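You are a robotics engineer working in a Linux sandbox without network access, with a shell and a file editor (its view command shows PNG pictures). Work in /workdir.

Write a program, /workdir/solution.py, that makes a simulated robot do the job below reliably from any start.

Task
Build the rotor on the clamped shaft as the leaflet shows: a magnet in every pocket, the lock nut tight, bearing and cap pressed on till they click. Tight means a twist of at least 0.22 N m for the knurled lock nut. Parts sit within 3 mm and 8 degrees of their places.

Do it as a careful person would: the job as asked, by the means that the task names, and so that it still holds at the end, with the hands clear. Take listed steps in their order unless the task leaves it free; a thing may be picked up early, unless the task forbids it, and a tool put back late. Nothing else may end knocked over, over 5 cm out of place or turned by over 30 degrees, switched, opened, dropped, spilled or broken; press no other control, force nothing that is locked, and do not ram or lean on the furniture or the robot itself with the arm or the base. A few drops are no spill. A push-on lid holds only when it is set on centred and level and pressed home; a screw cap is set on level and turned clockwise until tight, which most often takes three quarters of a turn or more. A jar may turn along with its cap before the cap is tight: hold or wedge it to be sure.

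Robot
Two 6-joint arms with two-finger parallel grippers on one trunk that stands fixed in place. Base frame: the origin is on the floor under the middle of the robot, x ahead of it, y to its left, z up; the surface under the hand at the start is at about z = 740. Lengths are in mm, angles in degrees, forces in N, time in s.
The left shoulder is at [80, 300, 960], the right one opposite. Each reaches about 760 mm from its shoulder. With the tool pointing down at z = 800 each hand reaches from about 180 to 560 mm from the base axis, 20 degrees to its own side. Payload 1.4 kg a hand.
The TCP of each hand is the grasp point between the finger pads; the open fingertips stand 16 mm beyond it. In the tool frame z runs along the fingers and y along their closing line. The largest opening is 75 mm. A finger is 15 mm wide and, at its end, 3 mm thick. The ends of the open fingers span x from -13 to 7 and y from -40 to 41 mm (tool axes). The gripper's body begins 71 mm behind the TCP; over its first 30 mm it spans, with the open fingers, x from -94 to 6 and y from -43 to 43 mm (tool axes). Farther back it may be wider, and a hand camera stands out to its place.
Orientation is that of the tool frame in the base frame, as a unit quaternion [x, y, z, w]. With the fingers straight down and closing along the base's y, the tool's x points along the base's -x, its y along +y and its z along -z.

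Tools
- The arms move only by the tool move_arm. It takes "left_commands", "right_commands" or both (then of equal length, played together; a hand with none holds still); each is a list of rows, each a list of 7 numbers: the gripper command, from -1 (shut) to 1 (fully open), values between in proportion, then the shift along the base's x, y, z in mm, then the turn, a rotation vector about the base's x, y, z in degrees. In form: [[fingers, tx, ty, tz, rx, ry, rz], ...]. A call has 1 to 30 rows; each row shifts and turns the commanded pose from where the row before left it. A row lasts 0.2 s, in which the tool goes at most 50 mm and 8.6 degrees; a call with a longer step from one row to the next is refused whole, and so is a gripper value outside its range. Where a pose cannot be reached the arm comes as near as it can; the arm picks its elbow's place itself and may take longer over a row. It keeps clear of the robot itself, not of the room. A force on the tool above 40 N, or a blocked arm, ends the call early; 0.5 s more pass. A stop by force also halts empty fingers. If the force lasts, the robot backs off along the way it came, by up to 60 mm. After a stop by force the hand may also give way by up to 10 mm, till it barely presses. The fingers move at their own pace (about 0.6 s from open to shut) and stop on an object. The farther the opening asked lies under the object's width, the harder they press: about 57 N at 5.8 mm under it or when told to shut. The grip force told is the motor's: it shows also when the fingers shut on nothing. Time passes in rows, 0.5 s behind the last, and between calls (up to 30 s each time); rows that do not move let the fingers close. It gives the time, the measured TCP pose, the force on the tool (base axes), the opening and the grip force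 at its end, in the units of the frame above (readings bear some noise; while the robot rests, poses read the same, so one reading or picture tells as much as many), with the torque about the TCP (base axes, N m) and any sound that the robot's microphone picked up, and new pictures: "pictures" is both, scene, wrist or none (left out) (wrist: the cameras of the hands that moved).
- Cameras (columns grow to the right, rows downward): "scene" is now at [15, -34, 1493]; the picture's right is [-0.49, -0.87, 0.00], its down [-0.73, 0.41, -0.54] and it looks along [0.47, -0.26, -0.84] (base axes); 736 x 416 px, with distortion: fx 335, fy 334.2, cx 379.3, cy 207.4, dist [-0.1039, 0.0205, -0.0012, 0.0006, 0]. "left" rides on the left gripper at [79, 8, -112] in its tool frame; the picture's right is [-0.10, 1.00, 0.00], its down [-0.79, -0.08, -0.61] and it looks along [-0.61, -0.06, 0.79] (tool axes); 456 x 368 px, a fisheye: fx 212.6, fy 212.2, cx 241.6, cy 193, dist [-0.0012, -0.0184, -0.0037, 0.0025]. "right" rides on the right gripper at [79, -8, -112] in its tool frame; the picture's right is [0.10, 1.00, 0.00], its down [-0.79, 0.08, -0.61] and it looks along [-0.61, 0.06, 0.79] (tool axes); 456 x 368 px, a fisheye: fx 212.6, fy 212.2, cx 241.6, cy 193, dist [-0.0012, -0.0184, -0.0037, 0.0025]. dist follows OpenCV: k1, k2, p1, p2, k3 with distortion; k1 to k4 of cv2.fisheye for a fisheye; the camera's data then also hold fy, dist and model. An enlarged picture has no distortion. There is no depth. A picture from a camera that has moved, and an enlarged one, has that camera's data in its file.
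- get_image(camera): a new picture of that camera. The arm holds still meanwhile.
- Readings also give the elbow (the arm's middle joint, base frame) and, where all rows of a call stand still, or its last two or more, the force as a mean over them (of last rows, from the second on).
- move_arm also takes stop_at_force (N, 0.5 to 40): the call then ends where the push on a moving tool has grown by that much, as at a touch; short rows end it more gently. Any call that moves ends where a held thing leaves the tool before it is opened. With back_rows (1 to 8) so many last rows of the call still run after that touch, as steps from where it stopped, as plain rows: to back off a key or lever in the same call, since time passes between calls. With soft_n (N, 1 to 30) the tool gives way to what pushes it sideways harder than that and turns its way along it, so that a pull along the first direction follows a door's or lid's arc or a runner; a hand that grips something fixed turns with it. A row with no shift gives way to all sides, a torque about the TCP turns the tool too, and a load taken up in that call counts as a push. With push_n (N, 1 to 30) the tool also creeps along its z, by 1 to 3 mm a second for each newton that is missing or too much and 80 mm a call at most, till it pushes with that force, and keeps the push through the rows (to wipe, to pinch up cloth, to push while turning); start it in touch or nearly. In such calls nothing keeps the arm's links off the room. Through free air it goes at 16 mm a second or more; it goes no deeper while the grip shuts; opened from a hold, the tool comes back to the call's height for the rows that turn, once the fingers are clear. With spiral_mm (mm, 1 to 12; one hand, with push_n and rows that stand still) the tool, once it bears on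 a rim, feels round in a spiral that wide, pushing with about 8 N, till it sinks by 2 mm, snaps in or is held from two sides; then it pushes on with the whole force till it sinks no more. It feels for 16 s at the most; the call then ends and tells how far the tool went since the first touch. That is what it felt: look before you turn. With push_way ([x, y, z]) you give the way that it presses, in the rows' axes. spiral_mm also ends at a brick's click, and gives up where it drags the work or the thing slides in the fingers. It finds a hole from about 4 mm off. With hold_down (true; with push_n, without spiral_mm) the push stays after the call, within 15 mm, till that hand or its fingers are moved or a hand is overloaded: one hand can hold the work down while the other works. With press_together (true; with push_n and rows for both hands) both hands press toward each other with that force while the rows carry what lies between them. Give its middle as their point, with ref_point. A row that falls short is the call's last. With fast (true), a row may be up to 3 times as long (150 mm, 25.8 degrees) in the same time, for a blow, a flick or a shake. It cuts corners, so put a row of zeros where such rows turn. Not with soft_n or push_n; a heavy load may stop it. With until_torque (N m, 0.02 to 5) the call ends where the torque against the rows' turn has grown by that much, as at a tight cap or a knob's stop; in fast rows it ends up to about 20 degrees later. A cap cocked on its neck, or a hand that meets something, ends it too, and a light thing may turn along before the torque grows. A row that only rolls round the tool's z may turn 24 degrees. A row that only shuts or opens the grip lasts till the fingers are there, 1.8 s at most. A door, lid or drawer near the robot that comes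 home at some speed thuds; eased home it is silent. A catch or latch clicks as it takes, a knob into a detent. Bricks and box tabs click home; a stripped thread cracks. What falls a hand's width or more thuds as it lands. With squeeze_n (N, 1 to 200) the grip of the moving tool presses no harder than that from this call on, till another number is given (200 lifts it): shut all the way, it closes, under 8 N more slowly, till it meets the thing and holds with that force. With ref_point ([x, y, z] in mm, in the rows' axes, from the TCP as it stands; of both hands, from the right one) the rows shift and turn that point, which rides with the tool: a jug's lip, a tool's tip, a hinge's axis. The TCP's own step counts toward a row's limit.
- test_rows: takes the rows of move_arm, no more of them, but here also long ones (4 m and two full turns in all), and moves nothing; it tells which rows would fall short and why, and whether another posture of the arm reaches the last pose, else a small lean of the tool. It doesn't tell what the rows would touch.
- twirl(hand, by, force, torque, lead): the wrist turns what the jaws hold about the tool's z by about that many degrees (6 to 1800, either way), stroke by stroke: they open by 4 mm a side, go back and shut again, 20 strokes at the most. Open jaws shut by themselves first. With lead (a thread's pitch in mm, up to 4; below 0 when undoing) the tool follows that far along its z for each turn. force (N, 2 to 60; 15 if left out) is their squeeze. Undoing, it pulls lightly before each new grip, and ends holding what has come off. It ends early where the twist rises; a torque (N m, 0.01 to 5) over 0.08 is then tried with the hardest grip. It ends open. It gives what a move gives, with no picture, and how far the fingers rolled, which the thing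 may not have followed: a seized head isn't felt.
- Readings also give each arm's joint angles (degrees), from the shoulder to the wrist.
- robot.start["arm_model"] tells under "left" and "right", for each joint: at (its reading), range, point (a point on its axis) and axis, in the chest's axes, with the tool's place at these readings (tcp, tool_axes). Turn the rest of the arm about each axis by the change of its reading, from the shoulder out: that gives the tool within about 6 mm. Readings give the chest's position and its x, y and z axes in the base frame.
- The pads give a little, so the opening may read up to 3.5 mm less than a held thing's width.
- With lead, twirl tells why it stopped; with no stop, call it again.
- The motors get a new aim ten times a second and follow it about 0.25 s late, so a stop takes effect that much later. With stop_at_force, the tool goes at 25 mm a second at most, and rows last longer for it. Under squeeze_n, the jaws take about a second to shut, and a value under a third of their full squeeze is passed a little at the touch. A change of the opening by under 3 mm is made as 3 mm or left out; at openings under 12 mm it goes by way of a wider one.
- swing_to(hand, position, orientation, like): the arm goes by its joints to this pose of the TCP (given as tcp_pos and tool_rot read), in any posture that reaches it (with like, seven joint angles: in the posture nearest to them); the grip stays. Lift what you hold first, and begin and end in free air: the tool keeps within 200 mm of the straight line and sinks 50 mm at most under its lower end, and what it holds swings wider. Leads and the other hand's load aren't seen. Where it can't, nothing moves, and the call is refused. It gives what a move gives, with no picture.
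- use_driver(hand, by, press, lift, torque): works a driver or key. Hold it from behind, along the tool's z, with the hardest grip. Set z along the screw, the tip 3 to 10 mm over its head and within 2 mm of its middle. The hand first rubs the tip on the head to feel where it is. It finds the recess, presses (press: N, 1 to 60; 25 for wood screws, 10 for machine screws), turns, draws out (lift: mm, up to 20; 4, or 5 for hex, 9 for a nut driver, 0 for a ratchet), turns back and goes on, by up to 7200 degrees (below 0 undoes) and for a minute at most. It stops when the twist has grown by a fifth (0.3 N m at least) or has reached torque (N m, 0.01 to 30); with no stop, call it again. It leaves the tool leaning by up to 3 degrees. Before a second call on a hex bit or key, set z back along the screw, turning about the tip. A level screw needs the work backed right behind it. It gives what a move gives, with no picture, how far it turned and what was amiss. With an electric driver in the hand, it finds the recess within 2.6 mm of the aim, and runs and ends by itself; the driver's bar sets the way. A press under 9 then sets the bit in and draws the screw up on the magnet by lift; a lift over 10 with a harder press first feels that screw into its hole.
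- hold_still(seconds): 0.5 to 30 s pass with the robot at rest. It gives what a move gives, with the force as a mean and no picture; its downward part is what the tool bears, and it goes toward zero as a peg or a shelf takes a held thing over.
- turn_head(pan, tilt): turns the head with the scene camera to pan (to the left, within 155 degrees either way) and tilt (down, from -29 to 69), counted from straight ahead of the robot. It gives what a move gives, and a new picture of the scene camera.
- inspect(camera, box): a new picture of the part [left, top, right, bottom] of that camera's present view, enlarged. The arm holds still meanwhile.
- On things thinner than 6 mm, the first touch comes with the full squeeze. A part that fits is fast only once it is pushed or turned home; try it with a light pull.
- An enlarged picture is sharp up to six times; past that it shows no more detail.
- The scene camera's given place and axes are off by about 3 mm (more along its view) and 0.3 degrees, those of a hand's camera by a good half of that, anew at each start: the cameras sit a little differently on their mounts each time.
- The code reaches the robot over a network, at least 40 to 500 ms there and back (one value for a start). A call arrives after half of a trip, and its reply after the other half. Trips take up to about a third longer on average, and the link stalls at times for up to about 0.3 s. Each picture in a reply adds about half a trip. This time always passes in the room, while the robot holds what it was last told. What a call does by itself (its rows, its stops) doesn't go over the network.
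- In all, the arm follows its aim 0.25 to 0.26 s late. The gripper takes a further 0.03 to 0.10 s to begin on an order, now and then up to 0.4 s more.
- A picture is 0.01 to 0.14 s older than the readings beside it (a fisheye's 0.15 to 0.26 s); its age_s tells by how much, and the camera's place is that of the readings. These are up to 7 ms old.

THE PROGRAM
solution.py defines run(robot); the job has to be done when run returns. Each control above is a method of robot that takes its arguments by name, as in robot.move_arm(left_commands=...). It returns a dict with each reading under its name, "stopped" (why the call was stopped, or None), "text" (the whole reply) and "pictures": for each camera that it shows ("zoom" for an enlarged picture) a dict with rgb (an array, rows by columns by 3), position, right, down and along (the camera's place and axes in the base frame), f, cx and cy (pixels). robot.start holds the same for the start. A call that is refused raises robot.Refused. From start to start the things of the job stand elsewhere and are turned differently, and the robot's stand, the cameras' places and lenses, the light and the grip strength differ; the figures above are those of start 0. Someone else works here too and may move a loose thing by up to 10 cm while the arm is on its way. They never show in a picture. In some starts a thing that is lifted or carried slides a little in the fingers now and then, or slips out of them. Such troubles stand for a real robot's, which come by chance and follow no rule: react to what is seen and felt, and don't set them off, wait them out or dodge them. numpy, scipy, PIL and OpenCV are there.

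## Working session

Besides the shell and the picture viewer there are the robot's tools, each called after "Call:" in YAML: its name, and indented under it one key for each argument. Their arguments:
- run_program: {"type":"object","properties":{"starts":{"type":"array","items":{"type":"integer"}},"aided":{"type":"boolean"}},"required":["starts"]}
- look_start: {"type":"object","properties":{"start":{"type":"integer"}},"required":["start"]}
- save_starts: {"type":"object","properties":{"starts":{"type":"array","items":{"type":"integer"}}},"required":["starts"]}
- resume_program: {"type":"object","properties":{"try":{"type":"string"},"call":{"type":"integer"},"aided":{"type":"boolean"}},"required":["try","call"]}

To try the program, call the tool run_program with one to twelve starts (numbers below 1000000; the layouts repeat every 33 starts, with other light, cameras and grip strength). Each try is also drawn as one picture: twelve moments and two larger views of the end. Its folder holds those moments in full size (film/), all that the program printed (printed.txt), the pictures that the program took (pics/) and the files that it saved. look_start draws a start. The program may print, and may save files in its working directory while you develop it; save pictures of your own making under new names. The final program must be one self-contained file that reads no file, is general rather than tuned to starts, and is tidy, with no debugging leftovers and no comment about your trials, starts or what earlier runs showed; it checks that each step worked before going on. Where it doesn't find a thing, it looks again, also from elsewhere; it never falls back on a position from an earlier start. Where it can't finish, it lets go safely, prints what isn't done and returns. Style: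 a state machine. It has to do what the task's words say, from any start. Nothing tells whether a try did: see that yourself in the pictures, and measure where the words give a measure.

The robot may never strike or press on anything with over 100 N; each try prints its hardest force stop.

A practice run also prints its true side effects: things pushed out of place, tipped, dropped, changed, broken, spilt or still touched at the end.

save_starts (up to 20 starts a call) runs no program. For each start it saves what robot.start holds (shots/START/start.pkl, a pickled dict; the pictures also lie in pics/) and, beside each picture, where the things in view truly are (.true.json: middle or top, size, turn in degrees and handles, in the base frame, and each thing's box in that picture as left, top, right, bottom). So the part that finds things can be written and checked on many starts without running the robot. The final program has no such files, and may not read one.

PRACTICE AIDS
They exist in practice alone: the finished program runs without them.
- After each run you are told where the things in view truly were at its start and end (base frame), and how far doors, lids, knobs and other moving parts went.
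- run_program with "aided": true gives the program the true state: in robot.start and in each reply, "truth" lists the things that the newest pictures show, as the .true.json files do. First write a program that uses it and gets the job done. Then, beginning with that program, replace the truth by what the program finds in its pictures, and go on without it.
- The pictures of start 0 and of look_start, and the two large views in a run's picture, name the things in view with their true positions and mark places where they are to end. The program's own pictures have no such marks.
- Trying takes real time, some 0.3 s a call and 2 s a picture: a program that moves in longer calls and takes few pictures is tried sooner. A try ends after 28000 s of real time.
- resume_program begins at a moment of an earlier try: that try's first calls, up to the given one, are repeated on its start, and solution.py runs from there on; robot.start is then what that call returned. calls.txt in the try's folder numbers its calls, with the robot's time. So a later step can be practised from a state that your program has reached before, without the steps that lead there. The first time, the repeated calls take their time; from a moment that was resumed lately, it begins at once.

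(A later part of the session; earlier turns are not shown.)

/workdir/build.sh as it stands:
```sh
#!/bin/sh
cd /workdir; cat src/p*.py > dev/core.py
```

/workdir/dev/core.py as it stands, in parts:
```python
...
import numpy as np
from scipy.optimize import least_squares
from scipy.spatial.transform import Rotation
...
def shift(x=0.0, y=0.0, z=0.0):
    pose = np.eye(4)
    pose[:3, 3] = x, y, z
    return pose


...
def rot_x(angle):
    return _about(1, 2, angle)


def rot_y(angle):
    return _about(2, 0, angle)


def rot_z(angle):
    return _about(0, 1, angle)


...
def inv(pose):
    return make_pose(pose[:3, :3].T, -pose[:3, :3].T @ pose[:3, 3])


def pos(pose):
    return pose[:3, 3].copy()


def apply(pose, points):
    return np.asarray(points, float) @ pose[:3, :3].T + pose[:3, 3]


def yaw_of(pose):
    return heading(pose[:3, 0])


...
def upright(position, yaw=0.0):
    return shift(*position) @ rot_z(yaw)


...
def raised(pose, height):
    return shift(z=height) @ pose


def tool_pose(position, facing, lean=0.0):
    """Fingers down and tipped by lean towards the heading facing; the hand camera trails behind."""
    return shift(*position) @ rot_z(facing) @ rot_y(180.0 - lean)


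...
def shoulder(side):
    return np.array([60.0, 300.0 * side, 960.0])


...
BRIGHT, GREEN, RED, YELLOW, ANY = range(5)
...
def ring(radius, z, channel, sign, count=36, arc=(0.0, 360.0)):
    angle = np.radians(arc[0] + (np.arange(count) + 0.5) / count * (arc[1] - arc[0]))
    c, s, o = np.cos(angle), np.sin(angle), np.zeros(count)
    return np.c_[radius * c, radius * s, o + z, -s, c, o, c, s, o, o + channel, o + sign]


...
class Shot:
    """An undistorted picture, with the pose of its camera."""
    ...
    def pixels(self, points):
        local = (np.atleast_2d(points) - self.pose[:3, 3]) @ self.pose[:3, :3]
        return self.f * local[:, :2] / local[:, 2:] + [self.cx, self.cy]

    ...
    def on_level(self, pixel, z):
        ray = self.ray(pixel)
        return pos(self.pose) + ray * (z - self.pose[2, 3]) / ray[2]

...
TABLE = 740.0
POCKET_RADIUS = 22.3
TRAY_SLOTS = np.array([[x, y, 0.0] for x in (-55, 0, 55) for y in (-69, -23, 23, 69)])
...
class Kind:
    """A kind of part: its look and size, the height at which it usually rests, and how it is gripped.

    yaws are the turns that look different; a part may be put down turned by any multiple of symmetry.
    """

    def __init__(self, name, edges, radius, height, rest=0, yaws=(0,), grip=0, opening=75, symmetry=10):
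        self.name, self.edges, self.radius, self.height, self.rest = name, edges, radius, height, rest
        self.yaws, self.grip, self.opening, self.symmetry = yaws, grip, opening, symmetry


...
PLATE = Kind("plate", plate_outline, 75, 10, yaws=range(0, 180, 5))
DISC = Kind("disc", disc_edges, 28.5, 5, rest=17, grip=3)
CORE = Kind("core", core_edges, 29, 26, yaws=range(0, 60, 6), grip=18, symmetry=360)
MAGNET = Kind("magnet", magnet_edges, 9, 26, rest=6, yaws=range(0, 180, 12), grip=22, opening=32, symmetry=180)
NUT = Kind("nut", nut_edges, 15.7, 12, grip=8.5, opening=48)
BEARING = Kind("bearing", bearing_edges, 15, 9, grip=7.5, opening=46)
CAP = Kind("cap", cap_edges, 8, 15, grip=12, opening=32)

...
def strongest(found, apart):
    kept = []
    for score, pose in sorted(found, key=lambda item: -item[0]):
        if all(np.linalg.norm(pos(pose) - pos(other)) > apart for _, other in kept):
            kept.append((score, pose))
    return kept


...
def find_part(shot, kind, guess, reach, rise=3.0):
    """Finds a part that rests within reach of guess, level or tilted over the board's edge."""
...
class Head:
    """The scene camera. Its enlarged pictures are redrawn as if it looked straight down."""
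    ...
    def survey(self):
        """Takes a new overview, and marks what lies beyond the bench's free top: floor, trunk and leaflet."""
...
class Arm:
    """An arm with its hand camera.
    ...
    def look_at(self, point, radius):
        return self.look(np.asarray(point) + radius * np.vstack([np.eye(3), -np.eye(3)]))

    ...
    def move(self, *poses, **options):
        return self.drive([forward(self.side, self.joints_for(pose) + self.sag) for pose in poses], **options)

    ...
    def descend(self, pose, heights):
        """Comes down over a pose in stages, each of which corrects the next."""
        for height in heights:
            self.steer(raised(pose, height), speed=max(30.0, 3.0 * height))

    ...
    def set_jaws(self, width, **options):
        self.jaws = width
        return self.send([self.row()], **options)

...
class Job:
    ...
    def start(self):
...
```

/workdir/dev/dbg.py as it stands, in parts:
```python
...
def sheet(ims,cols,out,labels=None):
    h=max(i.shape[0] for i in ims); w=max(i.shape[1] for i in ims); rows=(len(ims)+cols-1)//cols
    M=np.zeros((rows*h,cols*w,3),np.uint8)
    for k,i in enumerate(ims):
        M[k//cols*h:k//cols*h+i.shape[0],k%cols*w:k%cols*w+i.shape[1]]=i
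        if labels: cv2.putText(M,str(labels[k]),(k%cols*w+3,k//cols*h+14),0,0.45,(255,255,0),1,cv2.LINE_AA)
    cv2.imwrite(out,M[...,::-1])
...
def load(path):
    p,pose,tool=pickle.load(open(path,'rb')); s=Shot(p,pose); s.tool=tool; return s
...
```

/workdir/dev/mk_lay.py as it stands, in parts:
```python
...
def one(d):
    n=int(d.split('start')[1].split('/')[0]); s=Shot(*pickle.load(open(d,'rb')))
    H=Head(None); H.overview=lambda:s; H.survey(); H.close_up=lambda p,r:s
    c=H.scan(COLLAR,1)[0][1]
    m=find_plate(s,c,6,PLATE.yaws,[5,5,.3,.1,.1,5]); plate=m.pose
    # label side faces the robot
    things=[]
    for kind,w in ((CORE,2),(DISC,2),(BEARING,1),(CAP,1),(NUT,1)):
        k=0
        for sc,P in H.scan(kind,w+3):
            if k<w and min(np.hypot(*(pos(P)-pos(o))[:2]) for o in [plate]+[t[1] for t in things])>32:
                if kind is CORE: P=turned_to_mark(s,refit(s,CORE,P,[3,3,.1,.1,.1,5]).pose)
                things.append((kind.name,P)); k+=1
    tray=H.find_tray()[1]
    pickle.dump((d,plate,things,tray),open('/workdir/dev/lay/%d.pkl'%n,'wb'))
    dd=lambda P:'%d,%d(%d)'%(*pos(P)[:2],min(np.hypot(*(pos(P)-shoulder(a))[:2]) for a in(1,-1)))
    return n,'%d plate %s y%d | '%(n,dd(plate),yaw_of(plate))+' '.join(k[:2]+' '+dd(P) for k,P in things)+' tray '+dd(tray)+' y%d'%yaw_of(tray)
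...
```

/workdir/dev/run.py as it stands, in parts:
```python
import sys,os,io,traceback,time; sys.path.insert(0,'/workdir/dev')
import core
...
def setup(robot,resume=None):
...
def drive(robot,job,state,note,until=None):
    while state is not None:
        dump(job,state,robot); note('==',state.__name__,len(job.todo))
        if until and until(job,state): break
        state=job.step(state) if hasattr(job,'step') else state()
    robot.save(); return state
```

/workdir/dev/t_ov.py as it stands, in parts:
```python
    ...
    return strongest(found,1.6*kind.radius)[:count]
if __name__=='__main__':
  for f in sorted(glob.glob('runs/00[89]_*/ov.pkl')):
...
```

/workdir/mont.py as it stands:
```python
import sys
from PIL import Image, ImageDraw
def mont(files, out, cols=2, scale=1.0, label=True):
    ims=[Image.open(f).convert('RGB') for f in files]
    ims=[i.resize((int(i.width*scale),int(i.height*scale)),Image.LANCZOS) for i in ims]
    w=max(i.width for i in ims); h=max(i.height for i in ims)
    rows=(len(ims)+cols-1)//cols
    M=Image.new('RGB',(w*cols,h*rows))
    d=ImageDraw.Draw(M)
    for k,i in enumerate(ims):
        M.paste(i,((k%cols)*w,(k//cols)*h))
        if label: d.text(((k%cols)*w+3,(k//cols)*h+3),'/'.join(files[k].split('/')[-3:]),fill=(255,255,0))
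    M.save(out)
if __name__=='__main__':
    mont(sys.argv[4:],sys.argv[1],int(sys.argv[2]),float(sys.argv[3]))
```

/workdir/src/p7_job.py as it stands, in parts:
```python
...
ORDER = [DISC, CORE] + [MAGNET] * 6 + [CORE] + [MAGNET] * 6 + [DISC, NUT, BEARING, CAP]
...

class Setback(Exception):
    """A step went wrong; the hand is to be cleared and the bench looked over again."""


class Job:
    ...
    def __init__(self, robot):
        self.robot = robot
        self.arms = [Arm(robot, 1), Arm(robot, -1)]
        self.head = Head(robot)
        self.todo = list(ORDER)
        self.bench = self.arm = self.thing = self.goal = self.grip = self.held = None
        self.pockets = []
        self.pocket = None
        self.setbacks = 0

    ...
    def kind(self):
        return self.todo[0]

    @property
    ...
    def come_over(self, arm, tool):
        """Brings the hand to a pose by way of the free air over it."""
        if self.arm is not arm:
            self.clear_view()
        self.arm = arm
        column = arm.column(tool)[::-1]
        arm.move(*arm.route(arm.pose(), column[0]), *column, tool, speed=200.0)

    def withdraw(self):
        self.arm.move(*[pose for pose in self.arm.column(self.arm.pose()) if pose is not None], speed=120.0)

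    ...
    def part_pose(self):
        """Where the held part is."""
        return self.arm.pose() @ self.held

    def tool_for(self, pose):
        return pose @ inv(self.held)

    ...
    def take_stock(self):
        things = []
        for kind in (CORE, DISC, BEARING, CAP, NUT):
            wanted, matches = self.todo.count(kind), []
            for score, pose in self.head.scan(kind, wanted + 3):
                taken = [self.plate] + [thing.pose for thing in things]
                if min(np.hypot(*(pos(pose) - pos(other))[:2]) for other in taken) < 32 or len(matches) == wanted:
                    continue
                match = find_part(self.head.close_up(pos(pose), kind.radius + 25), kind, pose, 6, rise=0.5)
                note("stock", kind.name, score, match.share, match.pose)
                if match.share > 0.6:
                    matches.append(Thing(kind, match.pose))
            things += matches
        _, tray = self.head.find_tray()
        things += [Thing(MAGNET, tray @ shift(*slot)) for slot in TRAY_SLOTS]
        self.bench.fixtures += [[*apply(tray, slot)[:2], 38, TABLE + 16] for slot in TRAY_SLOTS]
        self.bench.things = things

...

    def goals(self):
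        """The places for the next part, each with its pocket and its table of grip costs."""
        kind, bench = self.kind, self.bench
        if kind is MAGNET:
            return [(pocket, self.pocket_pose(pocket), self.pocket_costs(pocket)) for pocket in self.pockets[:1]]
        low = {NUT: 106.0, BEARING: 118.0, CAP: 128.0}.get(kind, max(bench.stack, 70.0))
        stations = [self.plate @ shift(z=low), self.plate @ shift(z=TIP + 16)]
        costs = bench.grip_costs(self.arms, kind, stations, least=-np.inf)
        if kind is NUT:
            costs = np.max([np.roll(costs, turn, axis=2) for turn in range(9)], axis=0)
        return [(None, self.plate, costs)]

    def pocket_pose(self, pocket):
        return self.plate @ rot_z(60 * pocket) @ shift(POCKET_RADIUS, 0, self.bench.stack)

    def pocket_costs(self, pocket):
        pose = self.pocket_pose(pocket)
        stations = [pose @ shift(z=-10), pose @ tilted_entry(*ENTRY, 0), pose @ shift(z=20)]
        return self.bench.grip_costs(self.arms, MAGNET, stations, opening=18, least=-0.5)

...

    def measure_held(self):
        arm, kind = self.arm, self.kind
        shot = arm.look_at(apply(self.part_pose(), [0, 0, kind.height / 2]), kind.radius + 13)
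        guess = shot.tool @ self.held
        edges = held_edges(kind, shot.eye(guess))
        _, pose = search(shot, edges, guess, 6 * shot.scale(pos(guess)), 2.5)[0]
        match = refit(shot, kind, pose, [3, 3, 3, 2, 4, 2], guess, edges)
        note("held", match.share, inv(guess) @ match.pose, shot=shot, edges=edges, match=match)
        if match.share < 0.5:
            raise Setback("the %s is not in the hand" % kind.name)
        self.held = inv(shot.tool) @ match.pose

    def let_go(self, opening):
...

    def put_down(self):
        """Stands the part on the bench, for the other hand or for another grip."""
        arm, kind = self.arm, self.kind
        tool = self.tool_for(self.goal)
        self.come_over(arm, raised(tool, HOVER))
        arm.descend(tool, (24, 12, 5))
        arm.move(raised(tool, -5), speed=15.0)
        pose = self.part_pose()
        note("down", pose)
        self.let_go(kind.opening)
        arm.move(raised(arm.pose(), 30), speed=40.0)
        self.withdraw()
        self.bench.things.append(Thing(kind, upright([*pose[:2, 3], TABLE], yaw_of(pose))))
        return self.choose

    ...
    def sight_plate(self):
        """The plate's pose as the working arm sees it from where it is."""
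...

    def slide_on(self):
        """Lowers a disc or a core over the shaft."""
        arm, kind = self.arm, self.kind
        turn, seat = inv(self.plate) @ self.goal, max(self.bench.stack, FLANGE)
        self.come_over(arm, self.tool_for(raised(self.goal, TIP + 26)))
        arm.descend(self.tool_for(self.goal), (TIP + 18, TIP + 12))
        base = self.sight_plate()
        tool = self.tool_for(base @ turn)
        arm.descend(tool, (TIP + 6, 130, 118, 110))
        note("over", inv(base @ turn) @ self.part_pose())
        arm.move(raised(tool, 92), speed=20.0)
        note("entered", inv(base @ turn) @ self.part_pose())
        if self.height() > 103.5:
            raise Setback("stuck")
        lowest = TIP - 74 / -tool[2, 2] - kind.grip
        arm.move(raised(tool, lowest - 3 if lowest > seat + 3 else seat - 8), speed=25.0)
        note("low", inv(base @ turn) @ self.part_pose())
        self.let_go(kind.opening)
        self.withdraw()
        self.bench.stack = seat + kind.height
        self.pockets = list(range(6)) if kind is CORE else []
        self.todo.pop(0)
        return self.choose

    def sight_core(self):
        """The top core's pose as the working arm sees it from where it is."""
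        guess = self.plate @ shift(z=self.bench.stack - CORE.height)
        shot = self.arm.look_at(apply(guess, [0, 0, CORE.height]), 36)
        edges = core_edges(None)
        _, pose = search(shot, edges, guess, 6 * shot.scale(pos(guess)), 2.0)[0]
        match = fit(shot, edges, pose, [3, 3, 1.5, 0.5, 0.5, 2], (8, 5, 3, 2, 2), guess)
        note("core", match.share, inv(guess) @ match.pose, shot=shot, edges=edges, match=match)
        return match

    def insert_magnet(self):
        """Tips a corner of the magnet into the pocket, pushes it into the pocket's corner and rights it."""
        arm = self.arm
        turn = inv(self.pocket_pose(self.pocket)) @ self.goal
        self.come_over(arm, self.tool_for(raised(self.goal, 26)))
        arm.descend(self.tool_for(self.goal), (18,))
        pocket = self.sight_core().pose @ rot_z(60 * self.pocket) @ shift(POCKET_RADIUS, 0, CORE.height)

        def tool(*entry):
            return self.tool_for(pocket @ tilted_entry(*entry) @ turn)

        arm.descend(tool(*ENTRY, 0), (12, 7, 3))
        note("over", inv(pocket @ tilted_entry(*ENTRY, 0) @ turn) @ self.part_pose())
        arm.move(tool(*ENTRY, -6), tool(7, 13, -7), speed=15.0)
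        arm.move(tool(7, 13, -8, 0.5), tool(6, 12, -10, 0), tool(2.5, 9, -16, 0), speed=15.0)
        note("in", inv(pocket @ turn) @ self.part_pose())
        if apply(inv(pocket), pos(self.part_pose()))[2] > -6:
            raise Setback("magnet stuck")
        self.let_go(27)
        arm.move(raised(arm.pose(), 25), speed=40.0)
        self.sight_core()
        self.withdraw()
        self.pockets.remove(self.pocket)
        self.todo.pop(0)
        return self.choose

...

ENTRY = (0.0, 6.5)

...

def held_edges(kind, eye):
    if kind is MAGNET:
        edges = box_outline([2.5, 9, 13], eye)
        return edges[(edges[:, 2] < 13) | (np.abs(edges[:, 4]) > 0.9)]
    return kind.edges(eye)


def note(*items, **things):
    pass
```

```bash
cd /workdir; python3 - <<'E'
p='src/p3_parts.py'; s=open(p).read()
s=s.replace('''    yaws are the turns that look different; a part may be put down turned by any multiple of symmetry.
''','''    yaws are the turns that look different; a part may be put down turned by any multiple of symmetry.
    grip is the height of the fingertips over its underside.
''')
s=s.replace("rest=17, grip=3)","rest=17, grip=-3, opening=68)").replace("grip=18, symmetry=360","grip=10, opening=68, symmetry=360")
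s=s.replace("grip=22, opening=32, symmetry=180","grip=14.5, opening=30, symmetry=180").replace("grip=8.5, opening=48","grip=2.5, opening=44")
s=s.replace("grip=7.5, opening=46","grip=1.5, opening=42").replace("grip=12, opening=32","grip=4, opening=28")
open(p,'w').write(s)
p='src/p1_geometry.py'; s=open(p).read()
s=s.replace("from scipy.optimize import least_squares","from scipy.optimize import least_squares, linear_sum_assignment")
open(p,'w').write(s)
E
cat > src/p6_bench.py <<'E'
# ------------------------------------------------------------------ planning
# A grip table holds a cost for each arm, lean and facing; it is infinite where that grip cannot be had.

LEANS = np.arange(-10, 56, 5)
FACINGS = np.arange(0, 360, 10)
HOVER = 40.0
RELAY_COST = 5.0
FLANGE, SHOULDER, THREAD, SEAT, TIP = 44.0, 104.5, 121.5, 132.5, 141.5
SHAFT_STEPS = [(23.8, 22), (14, FLANGE), (9, SHOULDER), (6, THREAD), (5, SEAT), (3, TIP)]


def grip_pose(kind, facing, lean):
    """The tool's pose in the frame of a part that it grips near its fingertips."""
    corner = 6.5 * (abs(np.sin(np.radians(lean))) + np.cos(np.radians(lean)))
    return tool_pose([0, 0, kind.grip + corner], facing, lean) @ shift(z=-10)


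@lru_cache
def hand_points(opening, side):
    """Points on the fingers, the gripper's body, the wrist and the camera, in the tool frame."""
    points = []
    for z in (16, 10, 4, -2, -8, -15, -22, -30, -40, -50, -60, -75, -95):
        rear = np.interp(z, [-48, -36, -20, 0, 16], [-90, -62, -42, -21, -5])
        thick = np.interp(z, [-70, -40, -15, 0, 16], [28, 17, 8, 4, 3])
        points += [[x, way * (opening / 2 + out), z] for x in np.linspace(rear, 6.5, 2 + int((6.5 - rear) / 12))
                   for out in (0, thick) for way in (1, -1)]
    points += [[x, y, -71] for x in np.linspace(-94, 6, 9) for y in np.linspace(-43, 43, 9)]
    points += [[x, y, z] for x in (-94, -44, 6) for y in (-48, 0, 48) for z in (-110, -170, -240)]
    points += [[x, 0, -114] for x in range(15, 70, 12)]
    points += [[83 + x, 8 * side + y, -118 + z] for x, z in ((-18, 0), (0, 18), (18, 0)) for y in (-14, 0, 14)]
    return np.array(points, float)


def gap_between(points, cylinders):
    aside = np.hypot(points[:, :1] - cylinders[:, 0], points[:, 1:2] - cylinders[:, 1]) - cylinders[:, 2]
    return np.maximum(aside, points[:, 2:] - cylinders[:, 3]).min()


def tilted_entry(x=0.0, y=6.5, z=0.0, tilt=1.0):
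    """A magnet in its pocket's frame, tipped away from the shaft and sideways, its lowest corner at x, y, z."""
    return shift(x, y, z) @ rot_y(12 * tilt) @ rot_x(-6.5 * tilt) @ shift(-2.5, -9)


class Thing:
    def __init__(self, kind, pose):
        self.kind, self.pose, self.relays = kind, pose, 0


class Place:
    """Where a part is to go: its kind, the height of the stack before it, and a magnet's pocket."""

    def __init__(self, kind, stack, pocket=None):
        self.kind, self.stack, self.pocket = kind, stack, pocket


class Move:
    """A thing's way to its place, or to a spot on the bench from where another grip takes it on."""

    def __init__(self, cost, arm, grip, thing, place, goal, relay):
        self.cost, self.arm, self.grip = cost, arm, grip
        self.thing, self.place, self.goal, self.relay = thing, place, goal, relay


class Bench:
    """What stands on the bench, as upright cylinders, and the leaflet as a wall that leans back."""

    def __init__(self, head, plate):
        self.head, self.plate = head, plate
        self.things, self.fixtures = [], []
        self.stack = FLANGE
        view = head.view
        x, y = np.meshgrid(np.arange(view.width), np.arange(view.height))
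        corner, right, down = (view.on_level(pixel, TABLE) for pixel in ([0, 0], [1, 0], [0, 1]))
        front = [(point - pos(plate)) @ plate[:3, 0] for point in (corner, right, down)]
        wall = head.beyond & (front[0] + x * (front[1] - front[0]) + y * (front[2] - front[0]) < -100)
        self.wall = (cv2.distanceTransform((~wall).astype(np.uint8), cv2.DIST_L2, 3)
                     - cv2.distanceTransform(wall.astype(np.uint8), cv2.DIST_L2, 3))

    def rotor(self, stack):
        """Rows of x, y, radius and top."""
        steps = SHAFT_STEPS + [(CORE.radius, stack)] * (stack > FLANGE)
        return np.array([[*pos(self.plate)[:2], radius, TABLE + top] for radius, top in steps])

    def cylinders(self, stack, without=None):
        rows = [[*apply(self.plate, [x, y, 0])[:2], 38, TABLE + 13] for x in (-22, 22) for y in (-30, 30)]
        rows += [[*thing.pose[:2, 3], thing.kind.radius, thing.pose[2, 3] + thing.kind.height]
                 for thing in self.things if thing is not without]
        return np.vstack([self.rotor(stack), rows + self.fixtures])

    def clearance(self, points, cylinders):
        """The least gap of the hand's points; the fingertips may come close to the bench's top."""
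        view = self.head.view
        at = view.pixels(np.c_[points[:, :2], np.full(len(points), TABLE)]).astype(int)
        wall = self.wall[np.clip(at[:, 1], 0, view.height - 1), np.clip(at[:, 0], 0, view.width - 1)]
        trunk = np.maximum(points[:, 0] - 150, points[:, 2] - 900)
        return min(gap_between(points, cylinders), (wall + 0.15 * (points[:, 2] - TABLE)).min(), trunk.min(),
                   points[24:, 2].min() - TABLE + 3)

    def in_sight(self, eye, kind, pose, stack):
        """Whether the rotor leaves the view of a part free."""
        rim = apply(pose, ring(0.8 * kind.radius, kind.height, ANY, 0, 6)[:, :3])
        return gap_between(np.linspace(np.tile(eye, (6, 1)), rim, 24).reshape(-1, 3), self.rotor(stack)) > 0

    def awkwardness(self, arm, tools, opening=None, cylinders=None, least=3.0):
        """The cost of a row of tool poses. The last is the highest, and the hand must be able to come down to it."""
        if arm.margin(tools[-1]) < 2:
            return np.inf
        margin, above = min(map(arm.margin, tools)), arm.column(tools[-1], 50.0)
        if margin < 2 or any(tool is None for tool in above):
            return np.inf
        cost = (max(0, 15 - margin) / 5) ** 2
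        if cylinders is None:
            return cost
        gap = min(self.clearance(apply(tool, hand_points(opening, arm.side)), cylinders) for tool in tools + above)
        return cost + max(0, 4 * least + 5 - gap) / 3 if gap >= least else np.inf

    def resting_cost(self, arm, kind, pose, grip, stack, thing=None):
        """The cost of taking a part from the bench, or of standing it there."""
        tools = [pose @ grip, raised(pose @ grip, HOVER)]
        cost = self.awkwardness(arm, tools, kind.opening, self.cylinders(stack, thing))
        if np.isfinite(cost) and not self.in_sight(pos(tools[1] @ arm.mount), kind, pose, stack):
            cost += 8
        return cost

    def seat_of(self, place):
        """A magnet's pose over its pocket, or any other part's pose on the stack."""
        if place.kind is MAGNET:
            return self.plate @ rot_z(60 * place.pocket) @ shift(POCKET_RADIUS, 0, place.stack)
        return self.plate @ shift(z=place.stack)

    def placing_cost(self, arm, place, grip):
        """The cost of bringing a part to its place; grip is the tool's pose in that place's frame."""
        seat = self.seat_of(place)
        if place.kind is MAGNET:
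            tools = [seat @ station @ grip for station in (shift(z=-12), tilted_entry(), shift(z=22))]
            return self.awkwardness(arm, tools, 18, self.rotor(place.stack), -1.0)
        turns = (30, -30, 0) if place.kind is NUT else (0,)
        tools = [seat @ rot_z(turn) @ grip for turn in turns]
        return self.awkwardness(arm, tools + [raised(tools[-1], TIP + 14 - place.stack)])

    def free_spots(self, arms, count):
        """Places on the bare bench that are well clear and easy for the arms to reach."""
        room = cv2.distanceTransform((~self.head.covered).astype(np.uint8), cv2.DIST_L2, 3)
        cylinders, scored = self.cylinders(TIP), []
        for x in range(250, 620, 12):
            for y in range(-500, 560, 12):
                column, row = self.head.view.pixels([x, y, TABLE])[0].astype(int)
                gaps = np.hypot(cylinders[:, 0] - x, cylinders[:, 1] - y) - cylinders[:, 2]
                clear = min(room[row, column], gaps.min())
                reach = [np.hypot(*([x, y] - shoulder(arm.side)[:2])) for arm in arms]
                if clear > 36:
                    strain = sum(max(r - 450, 340 - r, 0) for r in reach)
                    scored.append((min(clear, 65) + 0.4 * min(gaps[0], 140) - 0.5 * strain, upright([x, y, TABLE])))
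        return [pose for _, pose in strongest(scored, 60)[:count]]


class Planner:
    """Pairs the things of a kind with their places, and picks arms and grips."""

    def __init__(self, bench, arms, kind):
        self.bench, self.arms, self.kind = bench, arms, kind
        self.tables = {}

    def table(self, key, cost, facings=FACINGS):
        if key not in self.tables:
            costs = np.full((len(self.arms), len(LEANS), len(FACINGS)), np.inf)
            for index in np.ndindex(costs.shape):
                arm, lean, facing = self.arms[index[0]], LEANS[index[1]], FACINGS[index[2]]
                if facing in facings:
                    costs[index] = cost(arm, grip_pose(self.kind, facing, lean))
            self.tables[key] = costs
        return self.tables[key]

    @property
    def facings(self):
        """A magnet is gripped by its narrow edges only."""
        return (0, 180) if self.kind is MAGNET else FACINGS

    def resting(self, pose, stack, thing=None):
        costs = self.table((pose.tobytes(), stack), lambda arm, grip: self.bench.resting_cost(
            arm, self.kind, pose, grip, stack, thing), self.facings if thing else FACINGS)
        return costs + (((LEANS - 10) / 30) ** 2)[:, None]

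    def placing(self, place):
        costs = self.table(place, lambda arm, grip: self.bench.placing_cost(arm, place, grip), self.facings)
        return costs + (((LEANS - 10) / 15) ** 2 + 6 * (LEANS > 35))[:, None]

    def join(self, start, goal):
        """The cheapest grip that serves two tables: cost, arm, grip, and the part's turn at the goal."""
        turns = np.arange(0, 360, self.kind.symmetry)
        costs = np.array([start + np.roll(goal, turn // 10 * -1, axis=2) for turn in turns])
        turn, arm, lean, facing = np.unravel_index(costs.argmin(), costs.shape)
        return costs.min(), self.arms[arm], grip_pose(self.kind, FACINGS[facing], LEANS[lean]), rot_z(turns[turn])

    def spots(self):
        if "spots" not in self.tables:
            self.tables["spots"] = [spot for arms in ([self.arms], [[arm] for arm in self.arms]) for some in arms
                                    for spot in self.bench.free_spots(some, len(some))]
        return self.tables["spots"]

    def stops(self, place):
        """Poses on the bench from which a part can be taken on to its place, as (cost, spot, yaw, table)."""
        stops = []
        for spot in self.spots():
            for yaw in range(0, self.kind.symmetry, 10):
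                there, later = (np.roll(self.resting(spot, stack), -yaw // 10, axis=2)
                                for stack in (self.bench.stack, place.stack))
                later = np.where(np.isin(FACINGS, self.facings), later, np.inf)
                stops.append((RELAY_COST + self.join(later, self.placing(place))[0], spot @ rot_z(yaw), there))
        return stops

    def move_for(self, thing, place):
        cost, arm, grip, turn = self.join(self.resting(thing.pose, place.stack, thing), self.placing(place))
        moves = [Move(cost, arm, grip, thing, place, self.bench.seat_of(place) @ turn, False)]
        if cost > RELAY_COST + 2 + 10 * thing.relays:
            if ("stops", place) not in self.tables:
                self.tables["stops", place] = self.stops(place)
            for onward, pose, there in self.tables["stops", place]:
                cost, arm, grip, turn = self.join(self.resting(thing.pose, self.bench.stack, thing), there)
                moves.append(Move(cost + onward, arm, grip, thing, place, pose @ turn, True))
        return min(moves, key=lambda move: move.cost)

    def moves(self, places):
        """The cheapest set of moves that fills the places."""
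        things = [thing for thing in self.bench.things if thing.kind is self.kind]
        places = [place for place in places if place.kind is self.kind]
        moves = [[self.move_for(thing, place) for place in places] for thing in things]
        costs = np.reshape([min(move.cost, 99.0) for row in moves for move in row], (len(things), len(places)))
        return [moves[row][column] for row, column in zip(*linear_sum_assignment(costs))]


def leaflet_order():
    """The places, in the order in which the leaflet fills them."""
    places, stack = [], FLANGE
    for kind in (DISC, CORE, CORE, DISC, NUT, BEARING, CAP):
        places.append(Place(kind, stack))
        stack = {NUT: THREAD, BEARING: SEAT}.get(kind, stack + kind.height)
        if kind is CORE:
            places += [Place(MAGNET, stack, pocket) for pocket in range(6)]
    return places


E
./build.sh; cat > dev/t_plan.py <<'E'
import sys,glob; sys.path.insert(0,'/workdir/dev')
from run import *
import core
from multiprocessing import Pool
K={k.name:k for k in (CORE,DISC,NUT,BEARING,CAP)}
class R: start=pickle.load(open('/workdir/shots/14/start.pkl','rb'))
def lay(n):
    d,plate,things,tray=pickle.load(open('/workdir/dev/lay/%d.pkl'%n,'rb')); s=Shot(*pickle.load(open(d,'rb')))
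    H=Head(None); H.overview=lambda:s; H.survey(); b=Bench(H,plate)
    b.things=[Thing(K[k],P) for k,P in things]+[Thing(MAGNET,tray@shift(*x)) for x in TRAY_SLOTS]
    b.fixtures=[[*apply(tray,x)[:2],38,TABLE+14] for x in TRAY_SLOTS]
    return b,[Arm(R,1),Arm(R,-1)]
def desc(m): return '%s%s%d:%.0f'%('>' if m.relay else '',m.arm.name[0].upper(),round(np.degrees(np.arccos(-m.grip[2,2]))),m.cost)
def one(n):
    t=time.time(); b,arms=lay(n); todo=leaflet_order(); out='%d'%n
    for k in (CORE,DISC,NUT,BEARING,CAP,MAGNET):
        out+=' |'+k.name[:2]
        if k is MAGNET: b.things=[x for x in b.things if x.kind not in(DISC,)]; b.stack=75
        for m in sorted(Planner(b,arms,k).moves(todo),key=lambda m:todo.index(m.place)): out+=' '+desc(m)
    return out+' (%.0fs)'%(time.time()-t)
if __name__=='__main__':
  for l in Pool(2).map(one,[int(x) for x in sys.argv[1:]] or [0,1,2,3,4,5,6,7,8,9,10,14]): print(l)
E
OMP_NUM_THREADS=1 python3 dev/t_plan.py
```

```text
multiprocessing.pool.RemoteTraceback: 
"""
Traceback (most recent call last):
  File "/workdir/dev/t_plan.py", line 19, in one
    for m in sorted(Planner(b,arms,k).moves(todo),key=lambda m:todo.index(m.place)): out+=' '+desc(m)
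                    ~~~~~~~~~~~~~~~~~~~~~~~^^^^^^
  File "/workdir/dev/core.py", line 1005, in moves
    moves = [[self.move_for(thing, place) for place in places] for thing in things]
              ~~~~~~~~~~~~~^^^^^^^^^^^^^^
  File "/workdir/dev/core.py", line 991, in move_for
    cost, arm, grip, turn = self.join(self.resting(thing.pose, place.stack, thing), self.placing(place))
                                                                                    ~~~~~~~~~~~~^^^^^^^
  File "/workdir/dev/core.py", line 963, in placing
    costs = self.table(place, lambda arm, grip: self.bench.placing_cost(arm, place, grip), self.facings)
  File "/workdir/dev/core.py", line 948, in table
    costs[index] = cost(arm, grip_pose(self.kind, facing, lean))
                   ~~~~^^^^^^^^^^^^^^^^^^^^^^^^^^^^^^^^^^^^^^^^^
  File "/workdir/dev/core.py", line 963, in <lambda>
    costs = self.table(place, lambda arm, grip: self.bench.placing_cost(arm, place, grip), self.facings)
                                                ~~~~~~~~~~~~~~~~~~~~~~~^^^^^^^^^^^^^^^^^^
  File "/workdir/dev/core.py", line 913, in placing_cost
    tools = [seat @ station @ grip for station in (shift(z=-12), tilted_entry(), shift(z=22))]
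                                                                 ~~~~~~~~~~~~^^
TypeError: tilted_entry() missing 3 required positional arguments: 'x', 'y', and 'z'
"""

The above exception was the direct cause of the following exception:

Traceback (most recent call last):
  File "/workdir/dev/t_plan.py", line 22, in <module>
    for l in Pool(2).map(one,[int(x) for x in sys.argv[1:]] or [0,1,2,3,4,5,6,7,8,9,10,14]): print(l)
             ~~~~~~~~~~~^^^^^^^^^^^^^^^^^^^^^^^^^^^^^^^^^^^^^^^^^^^^^^^^^^^^^^^^^^^^^^^^^^^
TypeError: tilted_entry() missing 3 required positional arguments: 'x', 'y', and 'z'
```

```bash
cd /workdir; python3 - <<'E'
p='src/p7_job.py'; s=open(p).read()
def between(a,b,new):
    global s
    i=s.index(a); j=s.index(b,i); s=s[:i]+new+s[j:]
between('ORDER = ','class Setback','\n')
s=s.replace("self.todo = list(ORDER)","self.todo = leaflet_order()")
between("        self.bench = self.arm = self.thing","        self.setbacks","        self.bench = self.arm = self.move = self.held = None\n        self.arranged = False\n")
s=s.replace("        return self.todo[0]\n","        return self.move.thing.kind\n")
s=s.replace("wanted, matches = self.todo.count(kind), []","wanted, matches = sum(place.kind is kind for place in self.todo), []")
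s=s.replace("TABLE + 16] for slot","TABLE + 14] for slot")
between("    def goals(self)","    def measure_held",'''    def due(self):
        """The places that may be filled next."""
        return [place for place in self.todo if (place.kind, place.stack) == (self.todo[0].kind, self.todo[0].stack)]

    def choose(self):
        """Picks the next move. Parts that need a stop on the bench get it early, while the rotor is still low."""
        if not self.todo:
            return self.finish
        moves = []
        if not self.arranged:
            moves = [move for kind in (CORE, NUT, BEARING, CAP, DISC)
                     for move in Planner(self.bench, self.arms, kind).moves(self.todo) if move.relay]
            self.arranged = not moves
        moves = moves or [move for move in Planner(self.bench, self.arms, self.todo[0].kind).moves(self.todo)
                          if move.place in self.due()]
        self.move = move = min(moves, key=lambda move: move.cost)
        note("plan", self.kind.name, move.cost, move.arm.name, move.grip, move.thing.pose, move.place.pocket, move.relay, move.goal)
        if not np.isfinite(move.cost):
            raise Setback("no way to reach the " + self.kind.name)
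        return self.pick

    def pick(self):
        arm, thing, grip, kind = self.move.arm, self.move.thing, self.move.grip, self.kind
        if arm.jaws != kind.opening:
            arm.set_jaws(kind.opening)
        arm.sag[:] = 0
        self.come_over(arm, raised(thing.pose @ grip, HOVER))
        for height, reach in ((14, 18), (0, 6)):
            shot = arm.look_at(apply(thing.pose, [0, 0, kind.height / 2]), kind.radius + reach)
            match = find_part(shot, kind, thing.pose, reach)
            note("see", kind.name, match.share, match.pose, shot=shot, kind=kind, match=match)
            if match.share < 0.55:
                raise Setback("the %s is not where it was" % kind.name)
            thing.pose = match.pose
            arm.descend(thing.pose @ grip, (26, 14) if height else (6, 0))
        self.held = inv(arm.pose()) @ thing.pose
        arm.set_jaws(0)
        note("grip", arm.width, inv(arm.pose()) @ thing.pose @ grip)
        if abs(arm.width + 1 - 2 * kind.radius) > 3:
            raise Setback("the grip on the %s missed" % kind.name)
        self.bench.things.remove(thing)
        arm.move(raised(thing.pose @ grip, 30), speed=40.0)
        self.withdraw()
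        self.measure_held()
        if self.move.relay:
            return self.put_down
        return {MAGNET: self.insert_magnet, NUT: self.start_nut, BEARING: self.press_on,
                CAP: self.press_on}.get(kind, self.slide_on)

''')
s=s.replace('''        tool = self.tool_for(self.goal)
        self.come_over(arm, raised(tool, HOVER))''','''        tool = self.tool_for(self.move.goal)
        self.come_over(arm, raised(tool, HOVER))''')
s=s.replace('''        self.bench.things.append(Thing(kind, upright([*pose[:2, 3], TABLE], yaw_of(pose))))
''','''        self.move.thing.pose = upright([*pose[:2, 3], TABLE], yaw_of(pose))
        self.move.thing.relays += 1
        self.bench.things.append(self.move.thing)
''')
between("    def slide_on","    def sight_core",'''    def slide_on(self):
        """Lowers a disc or a core over the shaft."""
        arm, kind, seat = self.arm, self.kind, self.move.place.stack
        turn = inv(self.bench.seat_of(self.move.place)) @ self.move.goal
        tool = self.tool_for(self.plate @ turn)
        self.come_over(arm, raised(tool, TIP + 14))
        arm.descend(tool, (TIP + 12,))
        base = self.sight_plate()
        tool = self.tool_for(base @ turn)
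        arm.descend(tool, (TIP + 6, 130, 118, 110))
        note("over", inv(base @ turn) @ self.part_pose())
        arm.move(raised(tool, 92), speed=20.0)
        note("entered", inv(base @ turn) @ self.part_pose())
        if self.height() > 104.0:
            raise Setback("stuck")
        lowest = TIP - 74 / -tool[2, 2] - kind.grip - 7.5
        if seat < 92:
            arm.move(raised(tool, lowest - 3 if lowest > seat + 3 else seat - 8), speed=25.0)
        note("low", inv(base @ turn) @ self.part_pose())
        self.let_go(kind.opening)
        self.withdraw()
        self.bench.stack = seat + kind.height
        self.todo.remove(self.move.place)
        return self.choose

''')
s=s.replace('''        turn = inv(self.pocket_pose(self.pocket)) @ self.goal
        self.come_over(arm, self.tool_for(raised(self.goal, 26)))
        arm.descend(self.tool_for(self.goal), (18,))
        pocket = self.sight_core().pose @ rot_z(60 * self.pocket) @''','''        place, goal = self.move.place, self.move.goal
        turn = inv(self.bench.seat_of(place)) @ goal
        self.come_over(arm, self.tool_for(raised(goal, 22)))
        arm.descend(self.tool_for(goal), (18,))
        pocket = self.sight_core().pose @ rot_z(60 * place.pocket) @''')
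s=s.replace("tool(*ENTRY, 0)","tool()").replace("tilted_entry(*ENTRY, 0)","tilted_entry()").replace("tool(*ENTRY, -6)","tool(0, 6.5, -6)")
s=s.replace('''        self.pockets.remove(self.pocket)
        self.todo.pop(0)
''','''        self.todo.remove(place)
''')
between("ENTRY = (0.0","def held_edges","")
open(p,'w').write(s)
E
./build.sh; OMP_NUM_THREADS=1 python3 dev/t_plan.py 2>&1 | tail -20
```

```text
0 |co R30:2 R30:2 |di R30:2 R25:1 |nu R15:0 |be R15:0 |ca R15:0 |ma R20:4 R10:4 L50:19 R30:6 R25:5 L30:6 R10:3 R10:3 L50:18 R30:7 R25:5 L30:6 (58s)
1 |co R10:0 R10:0 |di R10:0 R10:0 |nu R20:1 |be R10:0 |ca R30:2 |ma L20:5 R20:4 R10:3 R15:3 R15:4 L15:4 L25:5 R25:5 R30:6 R35:7 R35:7 L20:4 (48s)
2 |co >R25:6 R15:0 |di R15:0 R15:0 |nu R15:0 |be R15:0 |ca R15:0 |ma L15:4 >L10:9 L35:7 L25:6 >L10:9 L10:4 L15:3 >L10:8 L35:7 L30:6 >L10:9 L15:3 (116s)
3 |co >R50:9 R10:0 |di R10:0 R10:0 |nu R10:2 |be R30:3 |ca R20:1 |ma R10:4 R10:4 R15:4 R20:4 R10:3 R10:3 R10:3 R10:3 R35:7 R25:5 R15:3 R10:3 (106s)
4 |co R15:0 R15:0 |di R15:0 R15:0 |nu R30:3 |be R15:0 |ca R15:3 |ma L15:4 >L10:9 L35:7 L25:6 >L10:9 L10:4 L15:3 >L20:9 L35:7 L30:6 >L10:9 L15:3 (56s)
5 |co R10:0 R10:0 |di R10:0 R10:0 |nu R10:0 |be R10:0 |ca R20:1 |ma L25:5 R10:4 R15:5 R20:4 R15:3 L20:4 L25:5 R10:3 R25:8 R25:5 R15:3 L20:4 (59s)
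6 |co >L35:6 R10:0 |di R10:0 R10:0 |nu R20:1 |be R10:0 |ca R25:1 |ma L20:4 R35:7 R25:5 L35:7 R20:4 L20:4 L25:5 R10:3 R30:8 R25:5 R35:7 L20:4 (115s)
7 |co R30:2 >L20:5 |di R25:1 L20:1 |nu R25:1 |be R25:2 |ca R25:1 |ma L10:4 L15:6 L20:4 L15:3 L10:3 L10:4 L10:3 >L30:10 L25:5 L20:4 L10:4 L10:3 (67s)
8 |co R20:1 R20:1 |di R20:1 R20:1 |nu R20:1 |be R20:1 |ca R25:1 |ma L25:5 >L10:9 L45:17 L35:10 R30:6 L20:4 L25:5 R15:3 L45:16 >L10:12 R30:6 L25:5 (62s)
9 |co R35:3 R30:2 |di R25:1 R25:1 |nu L30:2 |be L20:1 |ca L20:1 |ma L15:4 L15:5 L20:4 L15:3 L10:3 L15:4 L10:3 >L10:9 L25:5 L15:4 L10:4 L10:3 (64s)
10 |co L15:0 L10:0 |di L30:2 >L45:13 |nu L5:0 |be L10:0 |ca >L50:13 |ma L10:inf L10:3 L10:inf L10:inf L0:4 L10:inf L5:5 L10:5 L10:inf L10:3 L10:3 L0:4 (111s)
14 |co L30:5 R15:0 |di R15:0 R15:0 |nu R25:2 |be R20:1 |ca R20:1 |ma L15:4 R25:5 L35:7 L25:5 R20:4 L10:4 L15:3 R15:3 L35:7 L30:6 R30:6 L15:3 (78s)
```

```bash
cd /workdir; cat > solution.py <<'E'
import sys; sys.path.insert(0,'/workdir/dev')
from run import *
def run(robot):
    robot,job,state,note=setup(robot,'020_start14/77')
    job.todo=[p for p in leaflet_order()[1:] if p.kind is not MAGNET]; job.arranged=True
    job.bench.things.append(Thing(CAP,upright([591.9,-196,740])))
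    for t in job.bench.things: t.relays=0
    try:
        drive(robot,job,job.choose,note,lambda j,s:s.__name__=='start_nut')
    except Exception: print(traceback.format_exc()[-700:])
E
```

```text
(no output)
```

Call:
resume_program:
  try: "020_start14"
  call: 77

```text
start 14: the program ran to its end; ended at 273 s after 63 calls; force stops 0; side effects: none; picture: runs/024_start14/film.png
truly, at the start (base frame, mm): balance disc middle [474.0, -272.0, 759.0], turned -103.0 degrees; rotor core middle [535.0, -18.0, 753.0], turned 0.0 degrees; magnet block middle [333.0, 241.0, 759.0], turned -70.0 degrees; magnet block middle [349.0, 198.0, 759.0], turned -70.0 degrees; magnet block middle [365.0, 155.0, 759.0], turned -70.0 degrees; magnet block middle [380.0, 112.0, 759.0], turned -70.0 degrees; magnet block middle [385.0, 260.0, 759.0], turned -70.0 degrees; magnet block middle [401.0, 217.0, 759.0], turned -70.0 degrees; balance disc middle [452.0, -364.0, 759.0], turned -103.0 degrees; rotor core middle [313.0, -73.0, 753.0], turned -149.0 degrees; magnet block middle [416.0, 174.0, 759.0], turned -70.0 degrees; magnet block middle [432.0, 130.0, 759.0], turned -70.0 degrees; magnet block middle [437.0, 279.0, 759.0], turned -70.0 degrees; magnet block middle [452.0, 236.0, 759.0], turned -70.0 degrees; magnet block middle [468.0, 193.0, 759.0], turned -70.0 degrees; magnet block middle [484.0, 149.0, 759.0], turned -70.0 degrees
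truly, at the end (base frame, mm): balance disc middle [455.0, -30.0, 787.0], turned 167.0 degrees; rotor core middle [455.0, -30.0, 802.0], turned -90.0 degrees; magnet block middle [333.0, 241.0, 759.0], turned -70.0 degrees; magnet block middle [349.0, 198.0, 759.0], turned -70.0 degrees; magnet block middle [365.0, 155.0, 759.0], turned -70.0 degrees; magnet block middle [380.0, 112.0, 759.0], turned -70.0 degrees; magnet block middle [385.0, 260.0, 759.0], turned -70.0 degrees; magnet block middle [401.0, 217.0, 759.0], turned -70.0 degrees; balance disc middle [453.0, -364.0, 759.0], turned -104.0 degrees; rotor core middle [455.0, -30.0, 828.0], turned -90.0 degrees; magnet block middle [416.0, 174.0, 759.0], turned -70.0 degrees; magnet block middle [432.0, 130.0, 759.0], turned -70.0 degrees; magnet block middle [437.0, 279.0, 759.0], turned -70.0 degrees; magnet block middle [452.0, 236.0, 759.0], turned -70.0 degrees; magnet block middle [468.0, 193.0, 759.0], turned -70.0 degrees; magnet block middle [484.0, 149.0, 759.0], turned -70.0 degrees
Traceback (most recent call last):
  File "solution.py", line 9, in run
    drive(robot,job,job.choose,note,lambda j,s:s.__name__=='start_nut')
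    ~~~~~^^^^^^^^^^^^^^^^^^^^^^^^^^^^^^^^^^^^^^^^^^^^^^^^^^^^^^^^^^^^^^
  File "/workdir/dev/run.py", line 58, in drive
    state=job.step(state) if hasattr(job,'step') else state()
                                                      ~~~~~^^
  File "/workdir/dev/core.py", line 1153, in pick
    self.measure_held()
    ~~~~~~~~~~~~~~~~~^^
  File "/workdir/dev/core.py", line 1168, in measure_held
    raise Setback("the %s is not in the hand" % kind.name)
core.Setback: the disc is not in the hand
```

```bash
cd /workdir; cat runs/024_start14/notes.txt | cut -c1-110
```

```text
77 == choose 6
77 plan core 6.56 left [-0.9 -4.9 27.5 y-100.0 t5.0,28.2] [534.8 -15.1 740.0 y-90.0 t0.0,-0.1] None False [454
77 == pick 6
82 see core 1.00 [534.6 -14.2 740.2 y-89.9 t-0.2,0.2]
85 see core 1.00 [534.7 -13.8 740.0 y-89.9 t-0.2,0.1]
88 grip 57.30 [-2.0 -1.2 -2.5 y-0.2 t-0.6,-0.0]
91 held 1.00 [-2.1 -0.1 -0.2 y0.3 t0.1,-0.0]
91 == slide_on 6
94 plate 0.84 [-1.4 0.0 1.1 y0.0 t-0.1,-0.2]
98 over [0.6 0.2 107.9 y-0.0 t-0.1,-0.1]
99 entered [0.5 -0.7 94.8 y0.0 t0.1,-0.1]
100 low [-0.4 -1.1 49.3 y0.2 t0.1,-0.0]
103 == choose 5
103 plan core 0.14 right [2.5 0.4 27.6 y10.0 t-14.6,-2.6] [313.0 -69.9 739.9 y121.2 t0.1,-0.1] None False [454
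103 == pick 5
108 see core 1.00 [310.6 -72.1 740.8 y121.2 t0.1,0.1]
111 see core 0.96 [309.7 -72.0 741.2 y121.2 t0.1,0.1]
114 grip 57.30 [0.4 0.9 -0.3 y0.0 t0.0,0.2]
117 held 0.98 [0.5 0.1 1.1 y-0.0 t0.1,0.2]
117 == slide_on 5
120 plate 0.92 [-1.5 -0.2 0.4 y-0.1 t0.1,0.1]
124 over [0.5 0.4 109.6 y-0.1 t0.0,0.2]
125 entered [1.1 0.9 98.1 y-0.0 t0.2,0.3]
126 low [2.6 -0.2 75.1 y0.1 t-0.1,0.0]
129 == choose 4
129 plan disc 0.00 right [-0.0 -1.7 14.4 y-90.0 t0.0,9.9] [451.0 -360.8 756.8 y0.0 t0.4,-0.5] None False [454.
129 == pick 4
131 see disc 0.91 [446.3 -363.6 756.7 y0.0 t-0.0,0.2]
134 see disc 0.96 [445.3 -363.8 756.3 y0.0 t0.0,0.2]
137 grip 57.00 [0.8 -0.3 0.2 y0.1 t-0.0,-0.1]
140 held 0.09 [2.9 1.1 -1.2 y-0.0 t1.2,0.6]
```

```bash
cd /workdir; python3 mont.py /tmp/m.png 2 0.8 runs/024_start14/sh/013[4]*.jpg runs/024_start14/sh/0140*.jpg; tail -5 runs/024_start14/calls.txt | cut -c1-260; python3 - <<'E'
import sys,pickle; sys.path.insert(0,'dev')
L=None
import glob; print(glob.glob('runs/024_start14/*.pkl'))
E
```

```text
136 267.3 s move_arm
137 268.9 s move_arm
138 270.4 s move_arm
139 272.8 s move_arm
140 273.0 s inspect
[]
```

View /tmp/m.png

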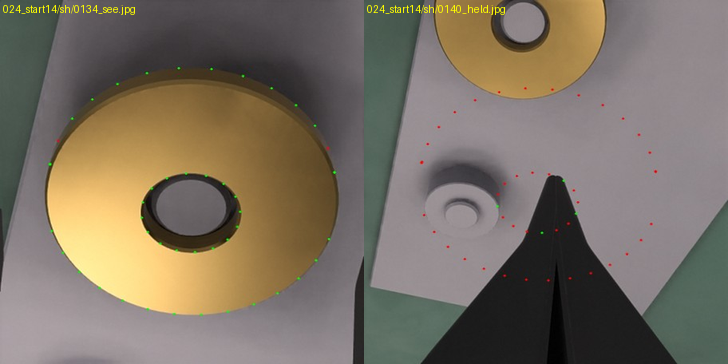

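```bash
cd /workdir; cat > dev/t_tr.py <<'E'
import sys,glob; sys.path.insert(0,'/workdir/dev')
from run import *
ims=[]
for n in (0,4,10,14):
    d,plate,things,tray=pickle.load(open('/workdir/dev/lay/%d.pkl'%n,'rb')); s=Shot(*pickle.load(open(d,'rb')))
    x,y=np.meshgrid(np.arange(-120,120,.66),np.arange(-120,120,.66)); P=apply(tray,np.stack([x,y,0*x+8],-1).reshape(-1,3))
    at=s.pixels(P).reshape(*x.shape,2).astype(np.float32); im=cv2.remap(s.rgb,at[...,0],at[...,1],cv2.INTER_CUBIC)
    for k in range(-120,120,20): im[:5,int((k+120)/.66)]=255; im[int((k+120)/.66),:5]=255
    ims.append(im)
sheet(ims,4,'/tmp/m.png')
E
python3 dev/t_tr.py; grep -h -o '"name": "magnet holder".\{0,200\}' shots/*/pics/*.true.json | head -2; python3 - <<'E'
import json,glob
for f in glob.glob('/workdir/shots/*/pics/*.true.json'):
    J=json.load(open(f))
    for t in (J if isinstance(J,list) else J.get('things',[])):
        if not any(w in t['name'] for w in('magnet block','disc','core','nut','bearing')): print(f[15:22],str(t)[:170])
E
```

```text
(no output)
```

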